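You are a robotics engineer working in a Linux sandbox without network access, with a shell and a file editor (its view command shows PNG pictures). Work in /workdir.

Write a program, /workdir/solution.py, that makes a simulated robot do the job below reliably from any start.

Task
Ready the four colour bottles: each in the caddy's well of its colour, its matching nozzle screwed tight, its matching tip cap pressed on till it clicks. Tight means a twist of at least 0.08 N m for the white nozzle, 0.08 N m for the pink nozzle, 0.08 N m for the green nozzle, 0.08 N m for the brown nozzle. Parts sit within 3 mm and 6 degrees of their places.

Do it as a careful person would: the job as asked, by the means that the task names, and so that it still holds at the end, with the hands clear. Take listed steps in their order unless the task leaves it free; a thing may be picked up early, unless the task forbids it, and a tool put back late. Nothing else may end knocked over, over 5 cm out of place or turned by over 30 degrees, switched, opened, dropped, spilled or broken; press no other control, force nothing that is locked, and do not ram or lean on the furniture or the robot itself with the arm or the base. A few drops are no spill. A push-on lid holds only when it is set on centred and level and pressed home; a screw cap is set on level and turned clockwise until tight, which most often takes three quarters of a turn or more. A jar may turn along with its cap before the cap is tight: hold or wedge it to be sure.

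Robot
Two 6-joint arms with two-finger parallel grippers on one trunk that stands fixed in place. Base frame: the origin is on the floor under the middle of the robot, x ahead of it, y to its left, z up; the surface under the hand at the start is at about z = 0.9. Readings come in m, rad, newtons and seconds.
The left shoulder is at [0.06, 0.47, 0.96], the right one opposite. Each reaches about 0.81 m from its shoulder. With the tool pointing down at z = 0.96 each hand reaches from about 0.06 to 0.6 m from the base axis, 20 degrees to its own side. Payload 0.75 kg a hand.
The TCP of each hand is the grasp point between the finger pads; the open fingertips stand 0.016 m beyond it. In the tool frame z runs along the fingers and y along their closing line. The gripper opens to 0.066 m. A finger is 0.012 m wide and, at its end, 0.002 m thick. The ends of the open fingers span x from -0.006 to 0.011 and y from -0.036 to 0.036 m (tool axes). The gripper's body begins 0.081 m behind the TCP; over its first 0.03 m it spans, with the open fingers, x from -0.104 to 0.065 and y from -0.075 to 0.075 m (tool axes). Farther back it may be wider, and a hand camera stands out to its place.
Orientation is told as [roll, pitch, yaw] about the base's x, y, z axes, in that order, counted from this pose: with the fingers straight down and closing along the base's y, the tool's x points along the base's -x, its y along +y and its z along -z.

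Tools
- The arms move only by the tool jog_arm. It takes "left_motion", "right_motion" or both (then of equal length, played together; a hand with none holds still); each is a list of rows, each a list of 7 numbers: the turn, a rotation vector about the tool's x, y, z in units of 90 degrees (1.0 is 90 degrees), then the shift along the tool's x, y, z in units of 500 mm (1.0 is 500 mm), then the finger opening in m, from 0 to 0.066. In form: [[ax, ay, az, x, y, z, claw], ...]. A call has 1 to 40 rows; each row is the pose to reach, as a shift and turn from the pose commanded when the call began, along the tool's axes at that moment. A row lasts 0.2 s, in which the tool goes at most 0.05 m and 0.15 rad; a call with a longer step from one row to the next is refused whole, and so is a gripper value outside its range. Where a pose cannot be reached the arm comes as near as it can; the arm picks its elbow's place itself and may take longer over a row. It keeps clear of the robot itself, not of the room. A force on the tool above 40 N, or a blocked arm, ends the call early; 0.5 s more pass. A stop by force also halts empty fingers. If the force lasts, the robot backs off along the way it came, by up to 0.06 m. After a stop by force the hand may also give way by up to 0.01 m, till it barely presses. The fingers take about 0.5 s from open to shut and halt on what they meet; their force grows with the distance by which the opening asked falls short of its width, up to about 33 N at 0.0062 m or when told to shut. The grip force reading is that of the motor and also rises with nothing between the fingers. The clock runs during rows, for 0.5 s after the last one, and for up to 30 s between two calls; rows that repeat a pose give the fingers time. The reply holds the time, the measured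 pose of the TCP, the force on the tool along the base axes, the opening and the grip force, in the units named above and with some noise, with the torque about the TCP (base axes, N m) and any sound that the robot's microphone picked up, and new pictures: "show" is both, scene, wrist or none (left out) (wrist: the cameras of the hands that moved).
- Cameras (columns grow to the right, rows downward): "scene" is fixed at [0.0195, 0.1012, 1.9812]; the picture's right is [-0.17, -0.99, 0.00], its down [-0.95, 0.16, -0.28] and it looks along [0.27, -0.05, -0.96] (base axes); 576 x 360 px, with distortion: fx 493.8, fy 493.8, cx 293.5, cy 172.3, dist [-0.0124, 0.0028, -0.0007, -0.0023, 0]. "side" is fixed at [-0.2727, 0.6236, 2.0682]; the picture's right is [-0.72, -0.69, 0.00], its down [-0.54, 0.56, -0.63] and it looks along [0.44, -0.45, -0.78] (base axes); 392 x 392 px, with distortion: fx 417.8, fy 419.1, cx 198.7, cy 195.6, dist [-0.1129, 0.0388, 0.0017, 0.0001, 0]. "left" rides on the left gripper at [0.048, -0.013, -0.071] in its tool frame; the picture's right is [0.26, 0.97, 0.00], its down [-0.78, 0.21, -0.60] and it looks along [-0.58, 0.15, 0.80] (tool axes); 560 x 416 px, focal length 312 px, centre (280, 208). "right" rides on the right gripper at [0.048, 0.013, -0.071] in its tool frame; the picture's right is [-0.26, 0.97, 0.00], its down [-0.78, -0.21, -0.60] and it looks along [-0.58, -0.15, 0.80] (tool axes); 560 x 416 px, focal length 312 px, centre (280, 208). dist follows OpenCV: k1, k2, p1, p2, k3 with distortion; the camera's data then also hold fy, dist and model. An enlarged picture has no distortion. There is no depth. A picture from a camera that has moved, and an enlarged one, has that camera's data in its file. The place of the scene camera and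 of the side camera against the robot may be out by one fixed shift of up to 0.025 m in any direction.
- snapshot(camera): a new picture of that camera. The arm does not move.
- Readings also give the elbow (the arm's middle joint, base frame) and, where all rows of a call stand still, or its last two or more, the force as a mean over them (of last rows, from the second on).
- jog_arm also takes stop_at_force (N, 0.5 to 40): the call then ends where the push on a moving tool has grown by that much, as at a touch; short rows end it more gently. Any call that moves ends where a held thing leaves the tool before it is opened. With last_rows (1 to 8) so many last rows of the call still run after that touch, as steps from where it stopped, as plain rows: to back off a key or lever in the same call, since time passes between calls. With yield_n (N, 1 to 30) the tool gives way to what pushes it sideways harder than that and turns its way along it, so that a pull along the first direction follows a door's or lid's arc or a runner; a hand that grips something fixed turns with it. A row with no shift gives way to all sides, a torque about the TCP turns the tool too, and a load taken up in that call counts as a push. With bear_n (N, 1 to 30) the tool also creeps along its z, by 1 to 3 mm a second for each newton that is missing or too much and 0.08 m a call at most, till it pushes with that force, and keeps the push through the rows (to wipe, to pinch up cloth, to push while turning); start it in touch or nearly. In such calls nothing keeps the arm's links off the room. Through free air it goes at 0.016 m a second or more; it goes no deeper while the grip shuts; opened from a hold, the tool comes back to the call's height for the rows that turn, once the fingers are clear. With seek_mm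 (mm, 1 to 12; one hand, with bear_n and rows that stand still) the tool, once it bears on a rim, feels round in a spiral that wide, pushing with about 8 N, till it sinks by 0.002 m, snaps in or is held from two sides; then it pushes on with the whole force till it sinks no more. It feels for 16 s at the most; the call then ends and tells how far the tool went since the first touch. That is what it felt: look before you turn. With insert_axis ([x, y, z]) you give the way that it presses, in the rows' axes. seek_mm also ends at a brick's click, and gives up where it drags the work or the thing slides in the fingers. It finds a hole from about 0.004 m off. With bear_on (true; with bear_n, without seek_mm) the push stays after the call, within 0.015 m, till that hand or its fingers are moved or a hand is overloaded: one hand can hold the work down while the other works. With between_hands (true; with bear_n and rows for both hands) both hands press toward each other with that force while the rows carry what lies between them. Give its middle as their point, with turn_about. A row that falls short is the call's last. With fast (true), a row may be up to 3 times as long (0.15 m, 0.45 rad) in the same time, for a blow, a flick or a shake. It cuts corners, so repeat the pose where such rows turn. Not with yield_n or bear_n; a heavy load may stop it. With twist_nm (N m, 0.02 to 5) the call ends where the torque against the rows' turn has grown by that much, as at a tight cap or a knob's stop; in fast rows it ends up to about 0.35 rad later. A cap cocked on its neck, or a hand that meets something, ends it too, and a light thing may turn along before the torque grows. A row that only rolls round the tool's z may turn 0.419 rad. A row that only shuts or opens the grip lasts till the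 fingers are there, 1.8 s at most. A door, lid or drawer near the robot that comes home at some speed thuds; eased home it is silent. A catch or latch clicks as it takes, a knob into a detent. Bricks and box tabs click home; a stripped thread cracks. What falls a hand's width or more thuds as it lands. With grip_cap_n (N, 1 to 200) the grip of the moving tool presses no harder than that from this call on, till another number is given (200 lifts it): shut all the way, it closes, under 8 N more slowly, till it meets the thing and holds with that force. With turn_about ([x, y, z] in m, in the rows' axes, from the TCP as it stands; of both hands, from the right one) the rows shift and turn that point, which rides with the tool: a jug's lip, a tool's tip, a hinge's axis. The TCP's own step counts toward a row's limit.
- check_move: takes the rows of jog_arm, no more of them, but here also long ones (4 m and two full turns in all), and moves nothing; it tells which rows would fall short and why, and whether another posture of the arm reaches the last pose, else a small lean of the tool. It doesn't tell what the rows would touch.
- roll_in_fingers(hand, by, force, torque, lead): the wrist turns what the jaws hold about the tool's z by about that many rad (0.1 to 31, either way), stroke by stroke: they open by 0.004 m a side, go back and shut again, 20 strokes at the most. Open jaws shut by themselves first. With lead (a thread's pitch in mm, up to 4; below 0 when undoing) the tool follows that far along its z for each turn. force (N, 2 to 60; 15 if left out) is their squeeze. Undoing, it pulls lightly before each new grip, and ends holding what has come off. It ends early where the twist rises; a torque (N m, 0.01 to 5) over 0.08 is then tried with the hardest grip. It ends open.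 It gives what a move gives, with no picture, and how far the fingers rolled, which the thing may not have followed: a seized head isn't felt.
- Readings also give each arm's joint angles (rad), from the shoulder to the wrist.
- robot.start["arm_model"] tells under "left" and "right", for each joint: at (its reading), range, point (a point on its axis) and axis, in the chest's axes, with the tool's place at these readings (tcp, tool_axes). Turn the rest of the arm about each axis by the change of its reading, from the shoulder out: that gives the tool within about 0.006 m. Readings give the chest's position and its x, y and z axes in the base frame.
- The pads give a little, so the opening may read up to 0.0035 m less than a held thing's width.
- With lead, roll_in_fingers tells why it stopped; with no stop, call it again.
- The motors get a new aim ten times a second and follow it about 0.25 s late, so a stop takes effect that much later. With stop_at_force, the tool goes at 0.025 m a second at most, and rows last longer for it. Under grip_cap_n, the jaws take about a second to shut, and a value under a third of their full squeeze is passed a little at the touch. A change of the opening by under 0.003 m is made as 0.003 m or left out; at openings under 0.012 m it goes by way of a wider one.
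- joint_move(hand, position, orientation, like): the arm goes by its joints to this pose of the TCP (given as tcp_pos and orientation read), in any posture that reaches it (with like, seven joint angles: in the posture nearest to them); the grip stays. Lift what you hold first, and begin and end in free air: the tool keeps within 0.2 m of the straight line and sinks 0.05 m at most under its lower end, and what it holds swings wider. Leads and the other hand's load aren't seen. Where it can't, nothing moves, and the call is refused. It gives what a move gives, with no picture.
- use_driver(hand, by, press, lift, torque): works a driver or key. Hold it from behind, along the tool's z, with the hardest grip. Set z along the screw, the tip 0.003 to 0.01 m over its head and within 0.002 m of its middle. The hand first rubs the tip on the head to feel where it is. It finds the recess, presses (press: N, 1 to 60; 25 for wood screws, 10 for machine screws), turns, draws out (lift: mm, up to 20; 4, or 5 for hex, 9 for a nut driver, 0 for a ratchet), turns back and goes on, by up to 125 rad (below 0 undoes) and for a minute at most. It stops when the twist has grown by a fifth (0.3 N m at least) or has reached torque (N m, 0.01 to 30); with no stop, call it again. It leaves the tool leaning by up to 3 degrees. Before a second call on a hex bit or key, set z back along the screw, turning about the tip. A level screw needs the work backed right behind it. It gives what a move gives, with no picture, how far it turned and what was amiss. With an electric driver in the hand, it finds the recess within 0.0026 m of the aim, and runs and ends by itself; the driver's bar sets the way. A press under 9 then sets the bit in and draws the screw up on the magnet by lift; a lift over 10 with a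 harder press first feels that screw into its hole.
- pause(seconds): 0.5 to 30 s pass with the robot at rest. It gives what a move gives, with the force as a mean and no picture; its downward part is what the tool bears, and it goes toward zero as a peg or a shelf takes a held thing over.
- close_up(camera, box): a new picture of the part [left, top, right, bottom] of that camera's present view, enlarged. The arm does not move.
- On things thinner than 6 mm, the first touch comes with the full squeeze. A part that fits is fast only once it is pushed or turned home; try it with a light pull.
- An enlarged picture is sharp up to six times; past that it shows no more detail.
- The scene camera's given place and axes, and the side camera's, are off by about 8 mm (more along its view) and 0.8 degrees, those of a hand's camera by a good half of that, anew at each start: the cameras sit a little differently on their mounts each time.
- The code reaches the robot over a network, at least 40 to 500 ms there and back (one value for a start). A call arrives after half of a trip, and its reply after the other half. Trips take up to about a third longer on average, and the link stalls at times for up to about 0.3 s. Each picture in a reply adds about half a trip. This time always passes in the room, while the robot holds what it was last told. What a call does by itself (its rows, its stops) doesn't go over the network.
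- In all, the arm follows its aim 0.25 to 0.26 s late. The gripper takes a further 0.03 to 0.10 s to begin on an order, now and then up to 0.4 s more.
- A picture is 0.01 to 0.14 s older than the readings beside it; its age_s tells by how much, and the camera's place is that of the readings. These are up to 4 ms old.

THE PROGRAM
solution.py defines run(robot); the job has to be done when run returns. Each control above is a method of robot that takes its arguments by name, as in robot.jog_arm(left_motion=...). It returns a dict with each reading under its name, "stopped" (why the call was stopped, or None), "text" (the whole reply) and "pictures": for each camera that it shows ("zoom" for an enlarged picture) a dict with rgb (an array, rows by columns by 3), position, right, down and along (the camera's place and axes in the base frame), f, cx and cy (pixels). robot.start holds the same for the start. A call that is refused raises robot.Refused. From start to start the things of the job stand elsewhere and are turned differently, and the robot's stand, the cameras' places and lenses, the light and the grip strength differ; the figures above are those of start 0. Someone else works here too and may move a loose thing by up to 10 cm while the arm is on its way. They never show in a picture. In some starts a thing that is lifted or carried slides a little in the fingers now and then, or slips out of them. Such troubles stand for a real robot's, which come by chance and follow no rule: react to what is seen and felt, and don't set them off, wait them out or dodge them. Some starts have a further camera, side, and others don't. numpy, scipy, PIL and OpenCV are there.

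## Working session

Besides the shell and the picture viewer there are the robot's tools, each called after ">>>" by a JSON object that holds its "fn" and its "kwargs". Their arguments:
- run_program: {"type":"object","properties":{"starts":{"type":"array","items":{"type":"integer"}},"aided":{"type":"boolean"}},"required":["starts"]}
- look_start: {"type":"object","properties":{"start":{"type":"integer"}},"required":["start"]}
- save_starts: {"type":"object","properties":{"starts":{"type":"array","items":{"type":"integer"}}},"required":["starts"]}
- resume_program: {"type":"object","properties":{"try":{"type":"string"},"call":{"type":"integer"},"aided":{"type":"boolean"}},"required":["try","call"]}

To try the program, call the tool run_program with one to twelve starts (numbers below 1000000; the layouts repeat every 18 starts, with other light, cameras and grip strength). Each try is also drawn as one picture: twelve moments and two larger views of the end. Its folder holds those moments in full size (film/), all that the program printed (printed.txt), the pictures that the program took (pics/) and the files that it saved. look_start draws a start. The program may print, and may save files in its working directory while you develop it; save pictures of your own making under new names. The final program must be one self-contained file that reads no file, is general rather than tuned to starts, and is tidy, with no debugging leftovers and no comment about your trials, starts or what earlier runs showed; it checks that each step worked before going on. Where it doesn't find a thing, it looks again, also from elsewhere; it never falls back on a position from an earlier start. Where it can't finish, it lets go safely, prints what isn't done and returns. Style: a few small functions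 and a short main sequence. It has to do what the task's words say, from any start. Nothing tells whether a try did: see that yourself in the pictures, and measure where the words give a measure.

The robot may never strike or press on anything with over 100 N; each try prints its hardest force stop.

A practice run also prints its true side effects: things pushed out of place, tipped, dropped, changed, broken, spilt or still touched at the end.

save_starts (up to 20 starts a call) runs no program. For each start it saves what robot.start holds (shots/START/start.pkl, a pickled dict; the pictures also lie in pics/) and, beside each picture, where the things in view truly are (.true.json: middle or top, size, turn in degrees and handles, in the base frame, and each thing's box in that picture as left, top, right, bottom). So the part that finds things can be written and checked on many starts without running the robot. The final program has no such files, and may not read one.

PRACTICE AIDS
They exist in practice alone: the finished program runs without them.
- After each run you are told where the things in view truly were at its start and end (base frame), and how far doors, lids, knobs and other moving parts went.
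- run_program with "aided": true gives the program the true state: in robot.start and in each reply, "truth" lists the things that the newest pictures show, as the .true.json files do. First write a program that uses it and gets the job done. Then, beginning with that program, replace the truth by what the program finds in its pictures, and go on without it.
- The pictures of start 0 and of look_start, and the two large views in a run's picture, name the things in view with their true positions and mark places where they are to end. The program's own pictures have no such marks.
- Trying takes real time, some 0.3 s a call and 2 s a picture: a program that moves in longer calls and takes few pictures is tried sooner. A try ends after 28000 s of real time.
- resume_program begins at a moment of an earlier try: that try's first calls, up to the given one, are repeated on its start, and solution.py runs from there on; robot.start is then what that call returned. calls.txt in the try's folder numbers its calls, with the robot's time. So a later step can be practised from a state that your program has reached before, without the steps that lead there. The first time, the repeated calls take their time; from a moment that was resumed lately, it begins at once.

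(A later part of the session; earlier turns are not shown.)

>>> {"fn": "run_program", "kwargs": {"starts": [1,2,3,4,5,6,7,8,9,10,11,13], "aided": true}}

```text
start 1: the program crashed; ended at 14 s after 5 calls; force stops 0; side effects: none; picture: runs/034_start1/film.png
truly, at the start (base frame, m): colour caddy middle [0.39, 0.0, 0.921], turned -90.0 degrees; white squeeze bottle middle [0.398, 0.238, 0.967], turned -103.0 degrees; pink squeeze bottle middle [0.308, 0.243, 0.967], turned -95.0 degrees; green squeeze bottle middle [0.309, 0.309, 0.967], turned -20.0 degrees; brown squeeze bottle middle [0.389, 0.331, 0.967], turned -71.0 degrees; white nozzle middle [0.398, -0.322, 0.93], turned -82.0 degrees; pink nozzle middle [0.382, -0.192, 0.923], turned -56.0 degrees; green nozzle middle [0.284, 0.09, 0.915], turned 98.0 degrees; brown nozzle middle [0.384, -0.273, 0.93], turned -82.0 degrees; white tip cap middle [0.348, -0.278, 0.914], turned -75.0 degrees; pink tip cap middle [0.316, -0.021, 0.906], turned -9.0 degrees; green tip cap middle [0.293, -0.151, 0.906], turned 123.0 degrees; brown tip cap middle [0.288, -0.322, 0.915], turned 49.0 degrees; nozzle board middle [0.355, -0.302, 0.907], turned -82.0 degrees; bottle board middle [0.355, 0.286, 0.904], turned -93.0 degrees; colour bottle leaflet middle [0.578, -0.007, 1.033], turned -86.0 degrees
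truly, at the end (base frame, m): colour caddy middle [0.39, 0.0, 0.921], turned -90.0 degrees; white squeeze bottle middle [0.398, 0.238, 0.967], turned -103.0 degrees; pink squeeze bottle middle [0.308, 0.243, 0.967], turned -95.0 degrees; green squeeze bottle middle [0.309, 0.309, 0.967], turned -20.0 degrees; brown squeeze bottle middle [0.389, 0.331, 0.967], turned -71.0 degrees; white nozzle middle [0.398, -0.322, 0.93], turned -82.0 degrees; pink nozzle middle [0.382, -0.192, 0.923], turned -56.0 degrees; green nozzle middle [0.284, 0.09, 0.915], turned 98.0 degrees; brown nozzle middle [0.384, -0.273, 0.93], turned -82.0 degrees; white tip cap middle [0.348, -0.278, 0.914], turned -75.0 degrees; pink tip cap middle [0.316, -0.021, 0.906], turned -9.0 degrees; green tip cap middle [0.293, -0.151, 0.906], turned 123.0 degrees; brown tip cap middle [0.288, -0.322, 0.915], turned 49.0 degrees; nozzle cap middle [0.554, -0.532, 1.061], turned -70.0 degrees; nozzle board middle [0.355, -0.302, 0.907], turned -82.0 degrees; bottle board middle [0.355, 0.286, 0.904], turned -93.0 degrees
truly, parts that move: digital scale tare button slides from 0 (shut) to 2 (open) mm: -0 at the start, -0 to -0 on the way, -0 at the end
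Traceback (most recent call last):
  File "solution.py", line 1591, in run
    try: _run(Spy(robot))
         ~~~~^^^^^^^^^^^^
  File "solution.py", line 1490, in run
    if attempt(scene, calibrate, tries=2) and attempt(scene, take_stock, tries=2):
       ~~~~~~~^^^^^^^^^^^^^^^^^^^^^^^^^^^
  File "solution.py", line 1586, in attempt
    ok = _attempt(scene, step, *things, **k)
  File "solution.py", line 1476, in attempt
    step(scene, *things)
    ~~~~^^^^^^^^^^^^^^^^
  File "solution.py", line 1539, in g
    try: r = f(*a, **k)
             ~^^^^^^^^^
  File "solution.py", line 1090, in calibrate
    measure_mount(scene, arm)
    ~~~~~~~~~~~~~^^^^^^^^^^^^
  File "solution.py", line 1025, in measure_mount
    fits.append(fit_mount(arm.listed_mount, shots[::-1]))
                ~~~~~~~~~^^^^^^^^^^^^^^^^^^^^^^^^^^^^^^^
  File "solution.py", line 1541, in g
    if after: after(r, c, *a, **k)
              ~~~~~^^^^^^^^^^^^^^^
  File "solution.py", line 1559, in <lambda>
    wrap('fit_mount', after=lambda r, c, *a: log('mount %.2f' % r[1]))
                                             ~~~^^^^^^^^^^^^^^^^^^^^^
  File "solution.py", line 1503, in log
    with open('log.txt', 'a') as f: print('%4d %5.0f' % (D['calls'], D['t']), '  ' * D['depth'], *a, file=f)
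                                    ~~~~~^^^^^^^^^^^^^^^^^^^^^^^^^^^^^^^^^^^^^^^^^^^^^^^^^^^^^^^^^^^^^^^^^^^
TypeError: print() got an unexpected keyword argument 'file'

During handling of the above exception, another exception occurred:

Traceback (most recent call last):
  File "solution.py", line 1592, in run
    except Exception: log(traceback.format_exc()); sys.stdout.write('CRASH at %d\n' % D['calls'])
                      ~~~^^^^^^^^^^^^^^^^^^^^^^^^
  File "solution.py", line 1503, in log
    with open('log.txt', 'a') as f: print('%4d %5.0f' % (D['calls'], D['t']), '  ' * D['depth'], *a, file=f)
                                    ~~~~~^^^^^^^^^^^^^^^^^^^^^^^^^^^^^^^^^^^^^^^^^^^^^^^^^^^^^^^^^^^^^^^^^^^
TypeError: print() got an unexpected keyword argument 'file'

start 2: the program crashed; ended at 16 s after 6 calls; force stops 0; side effects: none; picture: runs/034_start2/film.png
truly, at the start (base frame, m): colour caddy middle [0.361, 0.069, 0.921], turned 87.0 degrees; white squeeze bottle middle [0.4, 0.29, 0.967], turned -100.0 degrees; pink squeeze bottle middle [0.31, 0.29, 0.967], turned -92.0 degrees; green squeeze bottle middle [0.31, 0.38, 0.967], turned -84.0 degrees; brown squeeze bottle middle [0.4, 0.38, 0.967], turned -76.0 degrees; white nozzle middle [0.395, -0.26, 0.93], turned -90.0 degrees; pink nozzle middle [0.506, -0.206, 0.915], turned 105.0 degrees; green nozzle middle [0.261, 0.009, 0.915], turned -166.0 degrees; brown nozzle middle [0.387, -0.21, 0.93], turned -90.0 degrees; white tip cap middle [0.36, -0.27, 0.914], turned -124.0 degrees; pink tip cap middle [0.257, -0.383, 0.906], turned -121.0 degrees; green tip cap middle [0.471, -0.31, 0.906], turned 132.0 degrees; brown tip cap middle [0.316, -0.242, 0.914], turned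 -138.0 degrees; nozzle board middle [0.355, -0.235, 0.907], turned -90.0 degrees; colour bottle leaflet middle [0.578, 0.055, 1.033], turned -93.0 degrees; bottle board middle [0.355, 0.335, 0.904], turned -90.0 degrees
truly, at the end (base frame, m): colour caddy middle [0.361, 0.069, 0.921], turned 87.0 degrees; white squeeze bottle middle [0.4, 0.29, 0.967], turned -100.0 degrees; pink squeeze bottle middle [0.31, 0.29, 0.967], turned -92.0 degrees; green squeeze bottle middle [0.31, 0.38, 0.967], turned -84.0 degrees; brown squeeze bottle middle [0.4, 0.38, 0.967], turned -76.0 degrees; white nozzle middle [0.395, -0.26, 0.93], turned -90.0 degrees; pink nozzle middle [0.506, -0.206, 0.915], turned 105.0 degrees; green nozzle middle [0.261, 0.009, 0.915], turned -166.0 degrees; brown nozzle middle [0.387, -0.21, 0.93], turned -90.0 degrees; white tip cap middle [0.36, -0.27, 0.914], turned -124.0 degrees; pink tip cap middle [0.257, -0.383, 0.906], turned -121.0 degrees; green tip cap middle [0.471, -0.31, 0.906], turned 132.0 degrees; brown tip cap middle [0.316, -0.242, 0.914], turned -138.0 degrees; nozzle cap middle [0.554, -0.482, 1.061], turned -70.0 degrees; bottle board middle [0.355, 0.335, 0.904], turned -90.0 degrees; titanium dioxide bottle middle [0.554, -0.482, 0.975], turned -70.0 degrees
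truly, parts that move: digital scale tare button slides from 0 (shut) to 2 (open) mm: -0 at the start, -0 to -0 on the way, -0 at the end
Traceback (most recent call last):
  File "solution.py", line 1591, in run
    try: _run(Spy(robot))
         ~~~~^^^^^^^^^^^^
  File "solution.py", line 1490, in run
    if attempt(scene, calibrate, tries=2) and attempt(scene, take_stock, tries=2):
       ~~~~~~~^^^^^^^^^^^^^^^^^^^^^^^^^^^
  File "solution.py", line 1586, in attempt
    ok = _attempt(scene, step, *things, **k)
  File "solution.py", line 1476, in attempt
    step(scene, *things)
    ~~~~^^^^^^^^^^^^^^^^
  File "solution.py", line 1539, in g
    try: r = f(*a, **k)
             ~^^^^^^^^^
  File "solution.py", line 1090, in calibrate
    measure_mount(scene, arm)
    ~~~~~~~~~~~~~^^^^^^^^^^^^
  File "solution.py", line 1025, in measure_mount
    fits.append(fit_mount(arm.listed_mount, shots[::-1]))
                ~~~~~~~~~^^^^^^^^^^^^^^^^^^^^^^^^^^^^^^^
  File "solution.py", line 1541, in g
    if after: after(r, c, *a, **k)
              ~~~~~^^^^^^^^^^^^^^^
  File "solution.py", line 1559, in <lambda>
    wrap('fit_mount', after=lambda r, c, *a: log('mount %.2f' % r[1]))
                                             ~~~^^^^^^^^^^^^^^^^^^^^^
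  File "solution.py", line 1503, in log
    with open('log.txt', 'a') as f: print('%4d %5.0f' % (D['calls'], D['t']), '  ' * D['depth'], *a, file=f)
                                    ~~~~~^^^^^^^^^^^^^^^^^^^^^^^^^^^^^^^^^^^^^^^^^^^^^^^^^^^^^^^^^^^^^^^^^^^
TypeError: print() got an unexpected keyword argument 'file'

During handling of the above exception, another exception occurred:

Traceback (most recent call last):
  File "solution.py", line 1592, in run
    except Exception: log(traceback.format_exc()); sys.stdout.write('CRASH at %d\n' % D['calls'])
                      ~~~^^^^^^^^^^^^^^^^^^^^^^^^
  File "solution.py", line 1503, in log
    with open('log.txt', 'a') as f: print('%4d %5.0f' % (D['calls'], D['t']), '  ' * D['depth'], *a, file=f)
                                    ~~~~~^^^^^^^^^^^^^^^^^^^^^^^^^^^^^^^^^^^^^^^^^^^^^^^^^^^^^^^^^^^^^^^^^^^
TypeError: print() got an unexpected keyword argument 'file'

start 3: the program crashed; ended at 10 s after 4 calls; force stops 0; side effects: none; picture: runs/034_start3/film.png
truly, at the start (base frame, m): colour caddy middle [0.408, -0.085, 0.921], turned -93.0 degrees; white squeeze bottle middle [0.4, 0.14, 0.967], turned -100.0 degrees; pink squeeze bottle middle [0.31, 0.14, 0.967], turned -92.0 degrees; green squeeze bottle middle [0.31, 0.23, 0.967], turned -84.0 degrees; brown squeeze bottle middle [0.4, 0.23, 0.967], turned -76.0 degrees; white nozzle middle [0.384, -0.42, 0.93], turned -89.0 degrees; pink nozzle middle [0.487, -0.391, 0.915], turned -178.0 degrees; green nozzle middle [0.286, -0.179, 0.915], turned -122.0 degrees; brown nozzle middle [0.376, -0.37, 0.93], turned -89.0 degrees; white tip cap middle [0.336, -0.366, 0.914], turned 92.0 degrees; pink tip cap middle [0.298, -0.106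, 0.906], turned 144.0 degrees; green tip cap middle [0.42, -0.616, 0.906], turned -5.0 degrees; brown tip cap middle [0.331, -0.429, 0.914], turned 33.0 degrees; nozzle board middle [0.344, -0.395, 0.907], turned -89.0 degrees; digital scale tare button middle [0.544, 0.38, 0.919], slid to -0.0 (shut 0.0, open 0.002); digital scale middle [0.63, 0.435, 0.909], turned -90.0 degrees
truly, at the end (base frame, m): colour caddy middle [0.408, -0.085, 0.921], turned -93.0 degrees; white squeeze bottle middle [0.4, 0.14, 0.967], turned -100.0 degrees; pink squeeze bottle middle [0.31, 0.14, 0.967], turned -92.0 degrees; green squeeze bottle middle [0.31, 0.23, 0.967], turned -84.0 degrees; brown squeeze bottle middle [0.4, 0.23, 0.967], turned -76.0 degrees; white nozzle middle [0.384, -0.42, 0.93], turned -89.0 degrees; pink nozzle middle [0.487, -0.391, 0.915], turned -178.0 degrees; green nozzle middle [0.286, -0.179, 0.915], turned -122.0 degrees; brown nozzle middle [0.376, -0.37, 0.93], turned -89.0 degrees; white tip cap middle [0.336, -0.366, 0.914], turned 92.0 degrees; pink tip cap middle [0.298, -0.106, 0.906], turned 144.0 degrees; green tip cap middle [0.42, -0.616, 0.906], turned -5.0 degrees; brown tip cap middle [0.331, -0.429, 0.914], turned 33.0 degrees; nozzle board middle [0.344, -0.395, 0.907], turned -89.0 degrees; nozzle cap middle [0.554, -0.632, 1.061], turned -70.0 degrees; digital scale tare button middle [0.544, 0.38, 0.919], slid to -0.0 (shut 0.0, open 0.002)
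truly, parts that move: digital scale tare button slides from 0 (shut) to 2 (open) mm: -0 at the start, -0 to -0 on the way, -0 at the end
Traceback (most recent call last):
  File "solution.py", line 1591, in run
    try: _run(Spy(robot))
         ~~~~^^^^^^^^^^^^
  File "solution.py", line 1490, in run
    if attempt(scene, calibrate, tries=2) and attempt(scene, take_stock, tries=2):
       ~~~~~~~^^^^^^^^^^^^^^^^^^^^^^^^^^^
  File "solution.py", line 1586, in attempt
    ok = _attempt(scene, step, *things, **k)
  File "solution.py", line 1476, in attempt
    step(scene, *things)
    ~~~~^^^^^^^^^^^^^^^^
  File "solution.py", line 1539, in g
    try: r = f(*a, **k)
             ~^^^^^^^^^
  File "solution.py", line 1090, in calibrate
    measure_mount(scene, arm)
    ~~~~~~~~~~~~~^^^^^^^^^^^^
  File "solution.py", line 1025, in measure_mount
    fits.append(fit_mount(arm.listed_mount, shots[::-1]))
                ~~~~~~~~~^^^^^^^^^^^^^^^^^^^^^^^^^^^^^^^
  File "solution.py", line 1541, in g
    if after: after(r, c, *a, **k)
              ~~~~~^^^^^^^^^^^^^^^
  File "solution.py", line 1559, in <lambda>
    wrap('fit_mount', after=lambda r, c, *a: log('mount %.2f' % r[1]))
                                             ~~~^^^^^^^^^^^^^^^^^^^^^
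  File "solution.py", line 1503, in log
    with open('log.txt', 'a') as f: print('%4d %5.0f' % (D['calls'], D['t']), '  ' * D['depth'], *a, file=f)
                                    ~~~~~^^^^^^^^^^^^^^^^^^^^^^^^^^^^^^^^^^^^^^^^^^^^^^^^^^^^^^^^^^^^^^^^^^^
TypeError: print() got an unexpected keyword argument 'file'

During handling of the above exception, another exception occurred:

Traceback (most recent call last):
  File "solution.py", line 1592, in run
    except Exception: log(traceback.format_exc()); sys.stdout.write('CRASH at %d\n' % D['calls'])
                      ~~~^^^^^^^^^^^^^^^^^^^^^^^^
  File "solution.py", line 1503, in log
    with open('log.txt', 'a') as f: print('%4d %5.0f' % (D['calls'], D['t']), '  ' * D['depth'], *a, file=f)
                                    ~~~~~^^^^^^^^^^^^^^^^^^^^^^^^^^^^^^^^^^^^^^^^^^^^^^^^^^^^^^^^^^^^^^^^^^^
TypeError: print() got an unexpected keyword argument 'file'

start 4: the program crashed; ended at 16 s after 6 calls; force stops 0; side effects: none; picture: runs/034_start4/film.png
truly, at the start (base frame, m): colour caddy middle [0.37, 0.117, 0.921], turned -100.0 degrees; white squeeze bottle middle [0.4, 0.34, 0.967], turned -100.0 degrees; pink squeeze bottle middle [0.31, 0.34, 0.967], turned -92.0 degrees; green squeeze bottle middle [0.31, 0.43, 0.967], turned -84.0 degrees; brown squeeze bottle middle [0.4, 0.43, 0.967], turned -76.0 degrees; white nozzle middle [0.395, -0.21, 0.93], turned -90.0 degrees; pink nozzle middle [0.244, -0.28, 0.915], turned -175.0 degrees; green nozzle middle [0.42, -0.39, 0.915], turned 99.0 degrees; brown nozzle middle [0.387, -0.16, 0.93], turned -90.0 degrees; white tip cap middle [0.315, -0.16, 0.917], turned -90.0 degrees; pink tip cap middle [0.511, -0.197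, 0.906], turned 56.0 degrees; green tip cap middle [0.375, -0.272, 0.914], turned 116.0 degrees; brown tip cap middle [0.311, -0.193, 0.914], turned 12.0 degrees; nozzle board middle [0.355, -0.185, 0.907], turned -90.0 degrees; colour bottle leaflet middle [0.571, 0.072, 1.033], turned -92.0 degrees; bottle board middle [0.355, 0.385, 0.904], turned -90.0 degrees
truly, at the end (base frame, m): colour caddy middle [0.37, 0.117, 0.921], turned -100.0 degrees; white squeeze bottle middle [0.4, 0.34, 0.967], turned -100.0 degrees; pink squeeze bottle middle [0.31, 0.34, 0.967], turned -92.0 degrees; green squeeze bottle middle [0.31, 0.43, 0.967], turned -84.0 degrees; brown squeeze bottle middle [0.4, 0.43, 0.967], turned -76.0 degrees; white nozzle middle [0.395, -0.21, 0.93], turned -90.0 degrees; pink nozzle middle [0.244, -0.28, 0.915], turned -175.0 degrees; green nozzle middle [0.42, -0.39, 0.915], turned 99.0 degrees; brown nozzle middle [0.387, -0.16, 0.93], turned -90.0 degrees; white tip cap middle [0.315, -0.16, 0.917], turned -90.0 degrees; pink tip cap middle [0.511, -0.197, 0.906], turned 56.0 degrees; green tip cap middle [0.375, -0.272, 0.914], turned 116.0 degrees; brown tip cap middle [0.311, -0.193, 0.914], turned 12.0 degrees; bottle board middle [0.355, 0.385, 0.904], turned -90.0 degrees; nozzle cap middle [0.554, -0.432, 1.061], turned -70.0 degrees; titanium dioxide bottle middle [0.554, -0.432, 0.975], turned -70.0 degrees
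Traceback (most recent call last):
  File "solution.py", line 1591, in run
    try: _run(Spy(robot))
         ~~~~^^^^^^^^^^^^
  File "solution.py", line 1490, in run
    if attempt(scene, calibrate, tries=2) and attempt(scene, take_stock, tries=2):
       ~~~~~~~^^^^^^^^^^^^^^^^^^^^^^^^^^^
  File "solution.py", line 1586, in attempt
    ok = _attempt(scene, step, *things, **k)
  File "solution.py", line 1476, in attempt
    step(scene, *things)
    ~~~~^^^^^^^^^^^^^^^^
  File "solution.py", line 1539, in g
    try: r = f(*a, **k)
             ~^^^^^^^^^
  File "solution.py", line 1090, in calibrate
    measure_mount(scene, arm)
    ~~~~~~~~~~~~~^^^^^^^^^^^^
  File "solution.py", line 1025, in measure_mount
    fits.append(fit_mount(arm.listed_mount, shots[::-1]))
                ~~~~~~~~~^^^^^^^^^^^^^^^^^^^^^^^^^^^^^^^
  File "solution.py", line 1541, in g
    if after: after(r, c, *a, **k)
              ~~~~~^^^^^^^^^^^^^^^
  File "solution.py", line 1559, in <lambda>
    wrap('fit_mount', after=lambda r, c, *a: log('mount %.2f' % r[1]))
                                             ~~~^^^^^^^^^^^^^^^^^^^^^
  File "solution.py", line 1503, in log
    with open('log.txt', 'a') as f: print('%4d %5.0f' % (D['calls'], D['t']), '  ' * D['depth'], *a, file=f)
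                                    ~~~~~^^^^^^^^^^^^^^^^^^^^^^^^^^^^^^^^^^^^^^^^^^^^^^^^^^^^^^^^^^^^^^^^^^^
TypeError: print() got an unexpected keyword argument 'file'

During handling of the above exception, another exception occurred:

Traceback (most recent call last):
  File "solution.py", line 1592, in run
    except Exception: log(traceback.format_exc()); sys.stdout.write('CRASH at %d\n' % D['calls'])
                      ~~~^^^^^^^^^^^^^^^^^^^^^^^^
  File "solution.py", line 1503, in log
    with open('log.txt', 'a') as f: print('%4d %5.0f' % (D['calls'], D['t']), '  ' * D['depth'], *a, file=f)
                                    ~~~~~^^^^^^^^^^^^^^^^^^^^^^^^^^^^^^^^^^^^^^^^^^^^^^^^^^^^^^^^^^^^^^^^^^^
TypeError: print() got an unexpected keyword argument 'file'

start 5: the program crashed; ended at 6 s after 3 calls; force stops 0; side effects: none; picture: runs/034_start5/film.png
truly, at the start (base frame, m): colour caddy middle [0.433, -0.052, 0.921], turned -82.0 degrees; white squeeze bottle middle [0.43, 0.197, 0.967], turned 90.0 degrees; pink squeeze bottle middle [0.36, 0.19, 0.967], turned -92.0 degrees; green squeeze bottle middle [0.363, 0.261, 0.967], turned 31.0 degrees; brown squeeze bottle middle [0.45, 0.28, 0.967], turned -76.0 degrees; white nozzle middle [0.445, -0.36, 0.93], turned -90.0 degrees; pink nozzle middle [0.548, -0.319, 0.915], turned 167.0 degrees; green nozzle middle [0.543, -0.443, 0.915], turned -61.0 degrees; brown nozzle middle [0.437, -0.31, 0.93], turned -90.0 degrees; white tip cap middle [0.358, -0.351, 0.914], turned -176.0 degrees; pink tip cap middle [0.313, 0.01, 0.906], turned 110.0 degrees; green tip cap middle [0.43, -0.525, 0.906], turned 26.0 degrees; brown tip cap middle [0.395, -0.327, 0.914], turned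 18.0 degrees; nozzle board middle [0.405, -0.335, 0.907], turned -90.0 degrees; bottle board middle [0.405, 0.235, 0.904], turned -90.0 degrees; digital scale tare button middle [0.594, 0.43, 0.919], slid to -0.0 (shut 0.0, open 0.002)
truly, at the end (base frame, m): colour caddy middle [0.433, -0.052, 0.921], turned -82.0 degrees; white squeeze bottle middle [0.43, 0.197, 0.967], turned 90.0 degrees; pink squeeze bottle middle [0.36, 0.19, 0.967], turned -92.0 degrees; green squeeze bottle middle [0.363, 0.261, 0.967], turned 31.0 degrees; brown squeeze bottle middle [0.45, 0.28, 0.967], turned -76.0 degrees; white nozzle middle [0.445, -0.36, 0.93], turned -90.0 degrees; pink nozzle middle [0.548, -0.319, 0.915], turned 167.0 degrees; green nozzle middle [0.543, -0.443, 0.915], turned -61.0 degrees; brown nozzle middle [0.437, -0.31, 0.93], turned -90.0 degrees; white tip cap middle [0.358, -0.351, 0.914], turned -176.0 degrees; pink tip cap middle [0.313, 0.01, 0.906], turned 110.0 degrees; green tip cap middle [0.43, -0.525, 0.906], turned 26.0 degrees; brown tip cap middle [0.395, -0.327, 0.914], turned 18.0 degrees; nozzle board middle [0.405, -0.335, 0.907], turned -90.0 degrees; bottle board middle [0.405, 0.235, 0.904], turned -90.0 degrees; nozzle cap middle [0.604, -0.582, 1.061], turned -70.0 degrees
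truly, parts that move: digital scale tare button slides from 0 (shut) to 2 (open) mm: -0 at the start, -0 to -0 on the way, -0 at the end
Traceback (most recent call last):
  File "solution.py", line 1591, in run
    try: _run(Spy(robot))
         ~~~~^^^^^^^^^^^^
  File "solution.py", line 1490, in run
    if attempt(scene, calibrate, tries=2) and attempt(scene, take_stock, tries=2):
       ~~~~~~~^^^^^^^^^^^^^^^^^^^^^^^^^^^
  File "solution.py", line 1586, in attempt
    ok = _attempt(scene, step, *things, **k)
  File "solution.py", line 1476, in attempt
    step(scene, *things)
    ~~~~^^^^^^^^^^^^^^^^
  File "solution.py", line 1539, in g
    try: r = f(*a, **k)
             ~^^^^^^^^^
  File "solution.py", line 1090, in calibrate
    measure_mount(scene, arm)
    ~~~~~~~~~~~~~^^^^^^^^^^^^
  File "solution.py", line 1025, in measure_mount
    fits.append(fit_mount(arm.listed_mount, shots[::-1]))
                ~~~~~~~~~^^^^^^^^^^^^^^^^^^^^^^^^^^^^^^^
  File "solution.py", line 1541, in g
    if after: after(r, c, *a, **k)
              ~~~~~^^^^^^^^^^^^^^^
  File "solution.py", line 1559, in <lambda>
    wrap('fit_mount', after=lambda r, c, *a: log('mount %.2f' % r[1]))
                                             ~~~^^^^^^^^^^^^^^^^^^^^^
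  File "solution.py", line 1503, in log
    with open('log.txt', 'a') as f: print('%4d %5.0f' % (D['calls'], D['t']), '  ' * D['depth'], *a, file=f)
                                    ~~~~~^^^^^^^^^^^^^^^^^^^^^^^^^^^^^^^^^^^^^^^^^^^^^^^^^^^^^^^^^^^^^^^^^^^
TypeError: print() got an unexpected keyword argument 'file'

During handling of the above exception, another exception occurred:

Traceback (most recent call last):
  File "solution.py", line 1592, in run
    except Exception: log(traceback.format_exc()); sys.stdout.write('CRASH at %d\n' % D['calls'])
                      ~~~^^^^^^^^^^^^^^^^^^^^^^^^
  File "solution.py", line 1503, in log
    with open('log.txt', 'a') as f: print('%4d %5.0f' % (D['calls'], D['t']), '  ' * D['depth'], *a, file=f)
                                    ~~~~~^^^^^^^^^^^^^^^^^^^^^^^^^^^^^^^^^^^^^^^^^^^^^^^^^^^^^^^^^^^^^^^^^^^
TypeError: print() got an unexpected keyword argument 'file'

start 6: the program crashed; ended at 16 s after 5 calls; force stops 0; side effects: none; picture: runs/034_start6/film.png
truly, at the start (base frame, m): colour caddy middle [0.47, -0.023, 0.921], turned -92.0 degrees; white squeeze bottle middle [0.5, 0.19, 0.967], turned -100.0 degrees; pink squeeze bottle middle [0.41, 0.19, 0.967], turned -92.0 degrees; green squeeze bottle middle [0.41, 0.28, 0.967], turned -84.0 degrees; brown squeeze bottle middle [0.5, 0.28, 0.967], turned -76.0 degrees; white nozzle middle [0.495, -0.36, 0.93], turned -90.0 degrees; pink nozzle middle [0.388, -0.246, 0.923], turned -17.0 degrees; green nozzle middle [0.53, -0.232, 0.923], turned 56.0 degrees; brown nozzle middle [0.487, -0.31, 0.93], turned -90.0 degrees; white tip cap middle [0.451, -0.327, 0.914], turned 115.0 degrees; pink tip cap middle [0.371, -0.154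, 0.906], turned 105.0 degrees; green tip cap middle [0.347, -0.352, 0.906], turned -34.0 degrees; brown tip cap middle [0.429, -0.366, 0.914], turned 102.0 degrees; nozzle board middle [0.455, -0.335, 0.907], turned -90.0 degrees; bottle board middle [0.455, 0.235, 0.904], turned -90.0 degrees; colour bottle leaflet middle [0.68, -0.025, 1.033], turned -86.0 degrees
truly, at the end (base frame, m): colour caddy middle [0.47, -0.023, 0.921], turned -92.0 degrees; white squeeze bottle middle [0.5, 0.19, 0.967], turned -100.0 degrees; pink squeeze bottle middle [0.41, 0.19, 0.967], turned -92.0 degrees; green squeeze bottle middle [0.41, 0.28, 0.967], turned -84.0 degrees; brown squeeze bottle middle [0.5, 0.28, 0.967], turned -76.0 degrees; white nozzle middle [0.495, -0.36, 0.93], turned -90.0 degrees; pink nozzle middle [0.388, -0.246, 0.923], turned -17.0 degrees; green nozzle middle [0.53, -0.232, 0.923], turned 56.0 degrees; brown nozzle middle [0.487, -0.31, 0.93], turned -90.0 degrees; white tip cap middle [0.451, -0.327, 0.914], turned 115.0 degrees; pink tip cap middle [0.371, -0.154, 0.906], turned 105.0 degrees; green tip cap middle [0.347, -0.352, 0.906], turned -34.0 degrees; brown tip cap middle [0.429, -0.366, 0.914], turned 102.0 degrees; nozzle board middle [0.455, -0.335, 0.907], turned -90.0 degrees; bottle board middle [0.455, 0.235, 0.904], turned -90.0 degrees; nozzle cap middle [0.654, -0.582, 1.061], turned -70.0 degrees
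truly, parts that move: digital scale tare button slides from 0 (shut) to 2 (open) mm: -0 at the start, -0 to -0 on the way, -0 at the end
Traceback (most recent call last):
  File "solution.py", line 1591, in run
    try: _run(Spy(robot))
         ~~~~^^^^^^^^^^^^
  File "solution.py", line 1490, in run
    if attempt(scene, calibrate, tries=2) and attempt(scene, take_stock, tries=2):
       ~~~~~~~^^^^^^^^^^^^^^^^^^^^^^^^^^^
  File "solution.py", line 1586, in attempt
    ok = _attempt(scene, step, *things, **k)
  File "solution.py", line 1476, in attempt
    step(scene, *things)
    ~~~~^^^^^^^^^^^^^^^^
  File "solution.py", line 1539, in g
    try: r = f(*a, **k)
             ~^^^^^^^^^
  File "solution.py", line 1090, in calibrate
    measure_mount(scene, arm)
    ~~~~~~~~~~~~~^^^^^^^^^^^^
  File "solution.py", line 1025, in measure_mount
    fits.append(fit_mount(arm.listed_mount, shots[::-1]))
                ~~~~~~~~~^^^^^^^^^^^^^^^^^^^^^^^^^^^^^^^
  File "solution.py", line 1541, in g
    if after: after(r, c, *a, **k)
              ~~~~~^^^^^^^^^^^^^^^
  File "solution.py", line 1559, in <lambda>
    wrap('fit_mount', after=lambda r, c, *a: log('mount %.2f' % r[1]))
                                             ~~~^^^^^^^^^^^^^^^^^^^^^
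  File "solution.py", line 1503, in log
    with open('log.txt', 'a') as f: print('%4d %5.0f' % (D['calls'], D['t']), '  ' * D['depth'], *a, file=f)
                                    ~~~~~^^^^^^^^^^^^^^^^^^^^^^^^^^^^^^^^^^^^^^^^^^^^^^^^^^^^^^^^^^^^^^^^^^^
TypeError: print() got an unexpected keyword argument 'file'

During handling of the above exception, another exception occurred:

Traceback (most recent call last):
  File "solution.py", line 1592, in run
    except Exception: log(traceback.format_exc()); sys.stdout.write('CRASH at %d\n' % D['calls'])
                      ~~~^^^^^^^^^^^^^^^^^^^^^^^^
  File "solution.py", line 1503, in log
    with open('log.txt', 'a') as f: print('%4d %5.0f' % (D['calls'], D['t']), '  ' * D['depth'], *a, file=f)
                                    ~~~~~^^^^^^^^^^^^^^^^^^^^^^^^^^^^^^^^^^^^^^^^^^^^^^^^^^^^^^^^^^^^^^^^^^^
TypeError: print() got an unexpected keyword argument 'file'

start 7: the program crashed; ended at 6 s after 3 calls; force stops 0; side effects: none; picture: runs/034_start7/film.png
truly, at the start (base frame, m): colour caddy middle [0.343, -0.007, 0.921], turned 63.0 degrees; white squeeze bottle middle [0.4, 0.24, 0.967], turned -100.0 degrees; pink squeeze bottle middle [0.31, 0.24, 0.967], turned -92.0 degrees; green squeeze bottle middle [0.31, 0.33, 0.967], turned -84.0 degrees; brown squeeze bottle middle [0.4, 0.33, 0.967], turned -76.0 degrees; white nozzle middle [0.395, -0.31, 0.93], turned -90.0 degrees; pink nozzle middle [0.297, -0.446, 0.915], turned 92.0 degrees; green nozzle middle [0.395, -0.21, 0.93], turned -90.0 degrees; brown nozzle middle [0.387, -0.26, 0.93], turned -90.0 degrees; white tip cap middle [0.315, -0.26, 0.917], turned -90.0 degrees; pink tip cap middle [0.402, -0.35, 0.914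], turned -96.0 degrees; green tip cap middle [0.551, -0.256, 0.906], turned -27.0 degrees; brown tip cap middle [0.346, -0.276, 0.914], turned 59.0 degrees; nozzle board middle [0.355, -0.285, 0.907], turned -90.0 degrees; bottle board middle [0.355, 0.285, 0.904], turned -90.0 degrees; digital scale tare button middle [0.544, 0.48, 0.919], slid to -0.0 (shut 0.0, open 0.002)
truly, at the end (base frame, m): colour caddy middle [0.343, -0.007, 0.921], turned 63.0 degrees; white squeeze bottle middle [0.4, 0.24, 0.967], turned -100.0 degrees; pink squeeze bottle middle [0.31, 0.24, 0.967], turned -92.0 degrees; green squeeze bottle middle [0.31, 0.33, 0.967], turned -84.0 degrees; brown squeeze bottle middle [0.4, 0.33, 0.967], turned -76.0 degrees; white nozzle middle [0.395, -0.31, 0.93], turned -90.0 degrees; pink nozzle middle [0.297, -0.446, 0.915], turned 92.0 degrees; green nozzle middle [0.395, -0.21, 0.93], turned -90.0 degrees; brown nozzle middle [0.387, -0.26, 0.93], turned -90.0 degrees; white tip cap middle [0.315, -0.26, 0.917], turned -90.0 degrees; pink tip cap middle [0.402, -0.35, 0.914], turned -96.0 degrees; green tip cap middle [0.551, -0.256, 0.906], turned -27.0 degrees; brown tip cap middle [0.346, -0.276, 0.914], turned 59.0 degrees; nozzle cap middle [0.554, -0.532, 1.061], turned -70.0 degrees; bottle board middle [0.355, 0.285, 0.904], turned -90.0 degrees; nozzle board middle [0.355, -0.285, 0.907], turned -90.0 degrees
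truly, parts that move: digital scale tare button slides from 0 (shut) to 2 (open) mm: -0 at the start, -0 to -0 on the way, -0 at the end
Traceback (most recent call last):
  File "solution.py", line 1591, in run
    try: _run(Spy(robot))
         ~~~~^^^^^^^^^^^^
  File "solution.py", line 1490, in run
    if attempt(scene, calibrate, tries=2) and attempt(scene, take_stock, tries=2):
       ~~~~~~~^^^^^^^^^^^^^^^^^^^^^^^^^^^
  File "solution.py", line 1586, in attempt
    ok = _attempt(scene, step, *things, **k)
  File "solution.py", line 1476, in attempt
    step(scene, *things)
    ~~~~^^^^^^^^^^^^^^^^
  File "solution.py", line 1539, in g
    try: r = f(*a, **k)
             ~^^^^^^^^^
  File "solution.py", line 1090, in calibrate
    measure_mount(scene, arm)
    ~~~~~~~~~~~~~^^^^^^^^^^^^
  File "solution.py", line 1025, in measure_mount
    fits.append(fit_mount(arm.listed_mount, shots[::-1]))
                ~~~~~~~~~^^^^^^^^^^^^^^^^^^^^^^^^^^^^^^^
  File "solution.py", line 1541, in g
    if after: after(r, c, *a, **k)
              ~~~~~^^^^^^^^^^^^^^^
  File "solution.py", line 1559, in <lambda>
    wrap('fit_mount', after=lambda r, c, *a: log('mount %.2f' % r[1]))
                                             ~~~^^^^^^^^^^^^^^^^^^^^^
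  File "solution.py", line 1503, in log
    with open('log.txt', 'a') as f: print('%4d %5.0f' % (D['calls'], D['t']), '  ' * D['depth'], *a, file=f)
                                    ~~~~~^^^^^^^^^^^^^^^^^^^^^^^^^^^^^^^^^^^^^^^^^^^^^^^^^^^^^^^^^^^^^^^^^^^
TypeError: print() got an unexpected keyword argument 'file'

During handling of the above exception, another exception occurred:

Traceback (most recent call last):
  File "solution.py", line 1592, in run
    except Exception: log(traceback.format_exc()); sys.stdout.write('CRASH at %d\n' % D['calls'])
                      ~~~^^^^^^^^^^^^^^^^^^^^^^^^
  File "solution.py", line 1503, in log
    with open('log.txt', 'a') as f: print('%4d %5.0f' % (D['calls'], D['t']), '  ' * D['depth'], *a, file=f)
                                    ~~~~~^^^^^^^^^^^^^^^^^^^^^^^^^^^^^^^^^^^^^^^^^^^^^^^^^^^^^^^^^^^^^^^^^^^
TypeError: print() got an unexpected keyword argument 'file'

start 8: the program crashed; ended at 9 s after 4 calls; force stops 0; side effects: none; picture: runs/034_start8/film.png
truly, at the start (base frame, m): colour caddy middle [0.434, -0.048, 0.921], turned -101.0 degrees; white squeeze bottle middle [0.448, 0.207, 0.967], turned 46.0 degrees; pink squeeze bottle middle [0.36, 0.19, 0.967], turned -92.0 degrees; green squeeze bottle middle [0.36, 0.28, 0.967], turned -84.0 degrees; brown squeeze bottle middle [0.45, 0.28, 0.967], turned -76.0 degrees; white nozzle middle [0.445, -0.36, 0.93], turned -90.0 degrees; pink nozzle middle [0.292, -0.353, 0.911], turned -180.0 degrees; green nozzle middle [0.509, -0.444, 0.915], turned -114.0 degrees; brown nozzle middle [0.437, -0.31, 0.93], turned -90.0 degrees; white tip cap middle [0.399, -0.368, 0.914], turned -153.0 degrees; pink tip cap middle [0.297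, -0.428, 0.906], turned -138.0 degrees; green tip cap middle [0.514, -0.55, 0.906], turned 72.0 degrees; brown tip cap middle [0.359, -0.378, 0.914], turned -136.0 degrees; nozzle board middle [0.405, -0.335, 0.907], turned -90.0 degrees; digital scale tare button middle [0.594, 0.43, 0.919], slid to -0.0 (shut 0.0, open 0.002); bottle board middle [0.405, 0.235, 0.904], turned -90.0 degrees
truly, at the end (base frame, m): colour caddy middle [0.434, -0.048, 0.921], turned -101.0 degrees; white squeeze bottle middle [0.448, 0.207, 0.967], turned 46.0 degrees; pink squeeze bottle middle [0.36, 0.19, 0.967], turned -92.0 degrees; green squeeze bottle middle [0.36, 0.28, 0.967], turned -84.0 degrees; brown squeeze bottle middle [0.45, 0.28, 0.967], turned -76.0 degrees; white nozzle middle [0.445, -0.36, 0.93], turned -90.0 degrees; pink nozzle middle [0.292, -0.353, 0.911], turned -180.0 degrees; green nozzle middle [0.509, -0.444, 0.915], turned -114.0 degrees; brown nozzle middle [0.437, -0.31, 0.93], turned -90.0 degrees; white tip cap middle [0.399, -0.368, 0.914], turned -153.0 degrees; pink tip cap middle [0.297, -0.428, 0.906], turned -138.0 degrees; green tip cap middle [0.514, -0.55, 0.906], turned 72.0 degrees; brown tip cap middle [0.359, -0.378, 0.914], turned -136.0 degrees; nozzle board middle [0.405, -0.335, 0.907], turned -90.0 degrees; nozzle cap middle [0.604, -0.582, 1.061], turned -70.0 degrees; bottle board middle [0.405, 0.235, 0.904], turned -90.0 degrees
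truly, parts that move: digital scale tare button slides from 0 (shut) to 2 (open) mm: -0 at the start, -0 to -0 on the way, -0 at the end
Traceback (most recent call last):
  File "solution.py", line 1591, in run
    try: _run(Spy(robot))
         ~~~~^^^^^^^^^^^^
  File "solution.py", line 1490, in run
    if attempt(scene, calibrate, tries=2) and attempt(scene, take_stock, tries=2):
       ~~~~~~~^^^^^^^^^^^^^^^^^^^^^^^^^^^
  File "solution.py", line 1586, in attempt
    ok = _attempt(scene, step, *things, **k)
  File "solution.py", line 1476, in attempt
    step(scene, *things)
    ~~~~^^^^^^^^^^^^^^^^
  File "solution.py", line 1539, in g
    try: r = f(*a, **k)
             ~^^^^^^^^^
  File "solution.py", line 1090, in calibrate
    measure_mount(scene, arm)
    ~~~~~~~~~~~~~^^^^^^^^^^^^
  File "solution.py", line 1025, in measure_mount
    fits.append(fit_mount(arm.listed_mount, shots[::-1]))
                ~~~~~~~~~^^^^^^^^^^^^^^^^^^^^^^^^^^^^^^^
  File "solution.py", line 1541, in g
    if after: after(r, c, *a, **k)
              ~~~~~^^^^^^^^^^^^^^^
  File "solution.py", line 1559, in <lambda>
    wrap('fit_mount', after=lambda r, c, *a: log('mount %.2f' % r[1]))
                                             ~~~^^^^^^^^^^^^^^^^^^^^^
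  File "solution.py", line 1503, in log
    with open('log.txt', 'a') as f: print('%4d %5.0f' % (D['calls'], D['t']), '  ' * D['depth'], *a, file=f)
                                    ~~~~~^^^^^^^^^^^^^^^^^^^^^^^^^^^^^^^^^^^^^^^^^^^^^^^^^^^^^^^^^^^^^^^^^^^
TypeError: print() got an unexpected keyword argument 'file'

During handling of the above exception, another exception occurred:

Traceback (most recent call last):
  File "solution.py", line 1592, in run
    except Exception: log(traceback.format_exc()); sys.stdout.write('CRASH at %d\n' % D['calls'])
                      ~~~^^^^^^^^^^^^^^^^^^^^^^^^
  File "solution.py", line 1503, in log
    with open('log.txt', 'a') as f: print('%4d %5.0f' % (D['calls'], D['t']), '  ' * D['depth'], *a, file=f)
                                    ~~~~~^^^^^^^^^^^^^^^^^^^^^^^^^^^^^^^^^^^^^^^^^^^^^^^^^^^^^^^^^^^^^^^^^^^
TypeError: print() got an unexpected keyword argument 'file'

start 9: the program crashed; ended at 7 s after 3 calls; force stops 0; side effects: none; picture: runs/034_start9/film.png
truly, at the start (base frame, m): colour caddy middle [0.371, -0.077, 0.921], turned -88.0 degrees; white squeeze bottle middle [0.4, 0.14, 0.967], turned -100.0 degrees; pink squeeze bottle middle [0.311, 0.156, 0.967], turned -54.0 degrees; green squeeze bottle middle [0.31, 0.23, 0.967], turned -84.0 degrees; brown squeeze bottle middle [0.4, 0.23, 0.967], turned -76.0 degrees; white nozzle middle [0.386, -0.406, 0.93], turned -92.0 degrees; pink nozzle middle [0.525, -0.375, 0.915], turned 102.0 degrees; green nozzle middle [0.476, -0.266, 0.911], turned 139.0 degrees; brown nozzle middle [0.38, -0.356, 0.93], turned -92.0 degrees; white tip cap middle [0.34, -0.393, 0.914], turned -31.0 degrees; pink tip cap middle [0.505, -0.452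, 0.906], turned 140.0 degrees; green tip cap middle [0.454, -0.449, 0.906], turned -35.0 degrees; brown tip cap middle [0.326, -0.361, 0.914], turned 16.0 degrees; nozzle board middle [0.347, -0.379, 0.907], turned -92.0 degrees; digital scale tare button middle [0.544, 0.38, 0.919], slid to -0.0 (shut 0.0, open 0.002); bottle board middle [0.355, 0.185, 0.904], turned -90.0 degrees
truly, at the end (base frame, m): colour caddy middle [0.371, -0.077, 0.921], turned -88.0 degrees; white squeeze bottle middle [0.4, 0.14, 0.967], turned -100.0 degrees; pink squeeze bottle middle [0.311, 0.156, 0.967], turned -54.0 degrees; green squeeze bottle middle [0.31, 0.23, 0.967], turned -84.0 degrees; brown squeeze bottle middle [0.4, 0.23, 0.967], turned -76.0 degrees; white nozzle middle [0.386, -0.406, 0.93], turned -92.0 degrees; pink nozzle middle [0.525, -0.375, 0.915], turned 102.0 degrees; green nozzle middle [0.476, -0.266, 0.911], turned 139.0 degrees; brown nozzle middle [0.38, -0.356, 0.93], turned -92.0 degrees; white tip cap middle [0.34, -0.393, 0.914], turned -31.0 degrees; pink tip cap middle [0.505, -0.452, 0.906], turned 140.0 degrees; green tip cap middle [0.454, -0.449, 0.906], turned -35.0 degrees; brown tip cap middle [0.326, -0.361, 0.914], turned 16.0 degrees; nozzle board middle [0.347, -0.379, 0.907], turned -92.0 degrees; nozzle cap middle [0.554, -0.632, 1.061], turned -70.0 degrees; digital scale tare button middle [0.544, 0.38, 0.919], slid to -0.0 (shut 0.0, open 0.002)
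truly, parts that move: digital scale tare button slides from 0 (shut) to 2 (open) mm: -0 at the start, -0 to -0 on the way, -0 at the end
Traceback (most recent call last):
  File "solution.py", line 1591, in run
    try: _run(Spy(robot))
         ~~~~^^^^^^^^^^^^
  File "solution.py", line 1490, in run
    if attempt(scene, calibrate, tries=2) and attempt(scene, take_stock, tries=2):
       ~~~~~~~^^^^^^^^^^^^^^^^^^^^^^^^^^^
  File "solution.py", line 1586, in attempt
    ok = _attempt(scene, step, *things, **k)
  File "solution.py", line 1476, in attempt
    step(scene, *things)
    ~~~~^^^^^^^^^^^^^^^^
  File "solution.py", line 1539, in g
    try: r = f(*a, **k)
             ~^^^^^^^^^
  File "solution.py", line 1090, in calibrate
    measure_mount(scene, arm)
    ~~~~~~~~~~~~~^^^^^^^^^^^^
  File "solution.py", line 1025, in measure_mount
    fits.append(fit_mount(arm.listed_mount, shots[::-1]))
                ~~~~~~~~~^^^^^^^^^^^^^^^^^^^^^^^^^^^^^^^
  File "solution.py", line 1541, in g
    if after: after(r, c, *a, **k)
              ~~~~~^^^^^^^^^^^^^^^
  File "solution.py", line 1559, in <lambda>
    wrap('fit_mount', after=lambda r, c, *a: log('mount %.2f' % r[1]))
                                             ~~~^^^^^^^^^^^^^^^^^^^^^
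  File "solution.py", line 1503, in log
    with open('log.txt', 'a') as f: print('%4d %5.0f' % (D['calls'], D['t']), '  ' * D['depth'], *a, file=f)
                                    ~~~~~^^^^^^^^^^^^^^^^^^^^^^^^^^^^^^^^^^^^^^^^^^^^^^^^^^^^^^^^^^^^^^^^^^^
TypeError: print() got an unexpected keyword argument 'file'

During handling of the above exception, another exception occurred:

Traceback (most recent call last):
  File "solution.py", line 1592, in run
    except Exception: log(traceback.format_exc()); sys.stdout.write('CRASH at %d\n' % D['calls'])
                      ~~~^^^^^^^^^^^^^^^^^^^^^^^^
  File "solution.py", line 1503, in log
    with open('log.txt', 'a') as f: print('%4d %5.0f' % (D['calls'], D['t']), '  ' * D['depth'], *a, file=f)
                                    ~~~~~^^^^^^^^^^^^^^^^^^^^^^^^^^^^^^^^^^^^^^^^^^^^^^^^^^^^^^^^^^^^^^^^^^^
TypeError: print() got an unexpected keyword argument 'file'

start 10: the program crashed; ended at 6 s after 3 calls; force stops 0; side effects: none; picture: runs/034_start10/film.png
truly, at the start (base frame, m): colour caddy middle [0.424, -0.042, 0.921], turned -92.0 degrees; white squeeze bottle middle [0.45, 0.19, 0.967], turned -100.0 degrees; pink squeeze bottle middle [0.36, 0.19, 0.967], turned -92.0 degrees; green squeeze bottle middle [0.365, 0.266, 0.967], turned 54.0 degrees; brown squeeze bottle middle [0.439, 0.257, 0.967], turned 107.0 degrees; white nozzle middle [0.372, -0.357, 0.923], turned 89.0 degrees; pink nozzle middle [0.326, -0.299, 0.923], turned 142.0 degrees; green nozzle middle [0.497, -0.333, 0.915], turned -131.0 degrees; brown nozzle middle [0.437, -0.31, 0.93], turned -90.0 degrees; white tip cap middle [0.396, -0.293, 0.914], turned -35.0 degrees; pink tip cap middle [0.297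, -0.386, 0.906], turned -28.0 degrees; green tip cap middle [0.541, -0.277, 0.906], turned -111.0 degrees; brown tip cap middle [0.408, -0.359, 0.914], turned 81.0 degrees; nozzle board middle [0.405, -0.335, 0.907], turned -90.0 degrees; bottle board middle [0.405, 0.235, 0.904], turned -90.0 degrees; digital scale tare button middle [0.594, 0.43, 0.919], slid to -0.0 (shut 0.0, open 0.002)
truly, at the end (base frame, m): colour caddy middle [0.424, -0.042, 0.921], turned -92.0 degrees; white squeeze bottle middle [0.45, 0.19, 0.967], turned -100.0 degrees; pink squeeze bottle middle [0.36, 0.19, 0.967], turned -92.0 degrees; green squeeze bottle middle [0.365, 0.266, 0.967], turned 54.0 degrees; brown squeeze bottle middle [0.439, 0.257, 0.967], turned 107.0 degrees; white nozzle middle [0.372, -0.357, 0.923], turned 89.0 degrees; pink nozzle middle [0.326, -0.299, 0.923], turned 142.0 degrees; green nozzle middle [0.497, -0.333, 0.915], turned -131.0 degrees; brown nozzle middle [0.437, -0.31, 0.93], turned -90.0 degrees; white tip cap middle [0.396, -0.293, 0.914], turned -35.0 degrees; pink tip cap middle [0.297, -0.386, 0.906], turned -28.0 degrees; green tip cap middle [0.541, -0.277, 0.906], turned -111.0 degrees; brown tip cap middle [0.408, -0.359, 0.914], turned 81.0 degrees; nozzle board middle [0.405, -0.335, 0.907], turned -90.0 degrees; bottle board middle [0.405, 0.235, 0.904], turned -90.0 degrees; nozzle cap middle [0.604, -0.582, 1.061], turned -70.0 degrees
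truly, parts that move: digital scale tare button slides from 0 (shut) to 2 (open) mm: -0 at the start, -0 to -0 on the way, -0 at the end
Traceback (most recent call last):
  File "solution.py", line 1591, in run
    try: _run(Spy(robot))
         ~~~~^^^^^^^^^^^^
  File "solution.py", line 1490, in run
    if attempt(scene, calibrate, tries=2) and attempt(scene, take_stock, tries=2):
       ~~~~~~~^^^^^^^^^^^^^^^^^^^^^^^^^^^
  File "solution.py", line 1586, in attempt
    ok = _attempt(scene, step, *things, **k)
  File "solution.py", line 1476, in attempt
    step(scene, *things)
    ~~~~^^^^^^^^^^^^^^^^
  File "solution.py", line 1539, in g
    try: r = f(*a, **k)
             ~^^^^^^^^^
  File "solution.py", line 1090, in calibrate
    measure_mount(scene, arm)
    ~~~~~~~~~~~~~^^^^^^^^^^^^
  File "solution.py", line 1025, in measure_mount
    fits.append(fit_mount(arm.listed_mount, shots[::-1]))
                ~~~~~~~~~^^^^^^^^^^^^^^^^^^^^^^^^^^^^^^^
  File "solution.py", line 1541, in g
    if after: after(r, c, *a, **k)
              ~~~~~^^^^^^^^^^^^^^^
  File "solution.py", line 1559, in <lambda>
    wrap('fit_mount', after=lambda r, c, *a: log('mount %.2f' % r[1]))
                                             ~~~^^^^^^^^^^^^^^^^^^^^^
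  File "solution.py", line 1503, in log
    with open('log.txt', 'a') as f: print('%4d %5.0f' % (D['calls'], D['t']), '  ' * D['depth'], *a, file=f)
                                    ~~~~~^^^^^^^^^^^^^^^^^^^^^^^^^^^^^^^^^^^^^^^^^^^^^^^^^^^^^^^^^^^^^^^^^^^
TypeError: print() got an unexpected keyword argument 'file'

During handling of the above exception, another exception occurred:

Traceback (most recent call last):
  File "solution.py", line 1592, in run
    except Exception: log(traceback.format_exc()); sys.stdout.write('CRASH at %d\n' % D['calls'])
                      ~~~^^^^^^^^^^^^^^^^^^^^^^^^
  File "solution.py", line 1503, in log
    with open('log.txt', 'a') as f: print('%4d %5.0f' % (D['calls'], D['t']), '  ' * D['depth'], *a, file=f)
                                    ~~~~~^^^^^^^^^^^^^^^^^^^^^^^^^^^^^^^^^^^^^^^^^^^^^^^^^^^^^^^^^^^^^^^^^^^
TypeError: print() got an unexpected keyword argument 'file'

start 11: the program crashed; ended at 0 s after 1 calls; force stops 0; side effects: none; picture: runs/034_start11/film.png
truly, at the start (base frame, m): colour caddy middle [0.396, 0.075, 0.921], turned -88.0 degrees; white squeeze bottle middle [0.4, 0.29, 0.967], turned -100.0 degrees; pink squeeze bottle middle [0.31, 0.29, 0.967], turned -92.0 degrees; green squeeze bottle middle [0.31, 0.38, 0.967], turned -84.0 degrees; brown squeeze bottle middle [0.4, 0.38, 0.967], turned -76.0 degrees; white nozzle middle [0.395, -0.26, 0.93], turned -90.0 degrees; pink nozzle middle [0.509, -0.383, 0.915], turned 179.0 degrees; green nozzle middle [0.513, -0.229, 0.915], turned -82.0 degrees; brown nozzle middle [0.387, -0.21, 0.93], turned -90.0 degrees; white tip cap middle [0.315, -0.21, 0.917], turned -90.0 degrees; pink tip cap middle [0.277, 0.021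, 0.906], turned 106.0 degrees; green tip cap middle [0.28, -0.426, 0.906], turned 12.0 degrees; brown tip cap middle [0.315, -0.26, 0.917], turned -90.0 degrees; nozzle board middle [0.355, -0.235, 0.907], turned -90.0 degrees; colour bottle leaflet middle [0.576, 0.053, 1.033], turned -91.0 degrees; bottle board middle [0.355, 0.335, 0.904], turned -90.0 degrees
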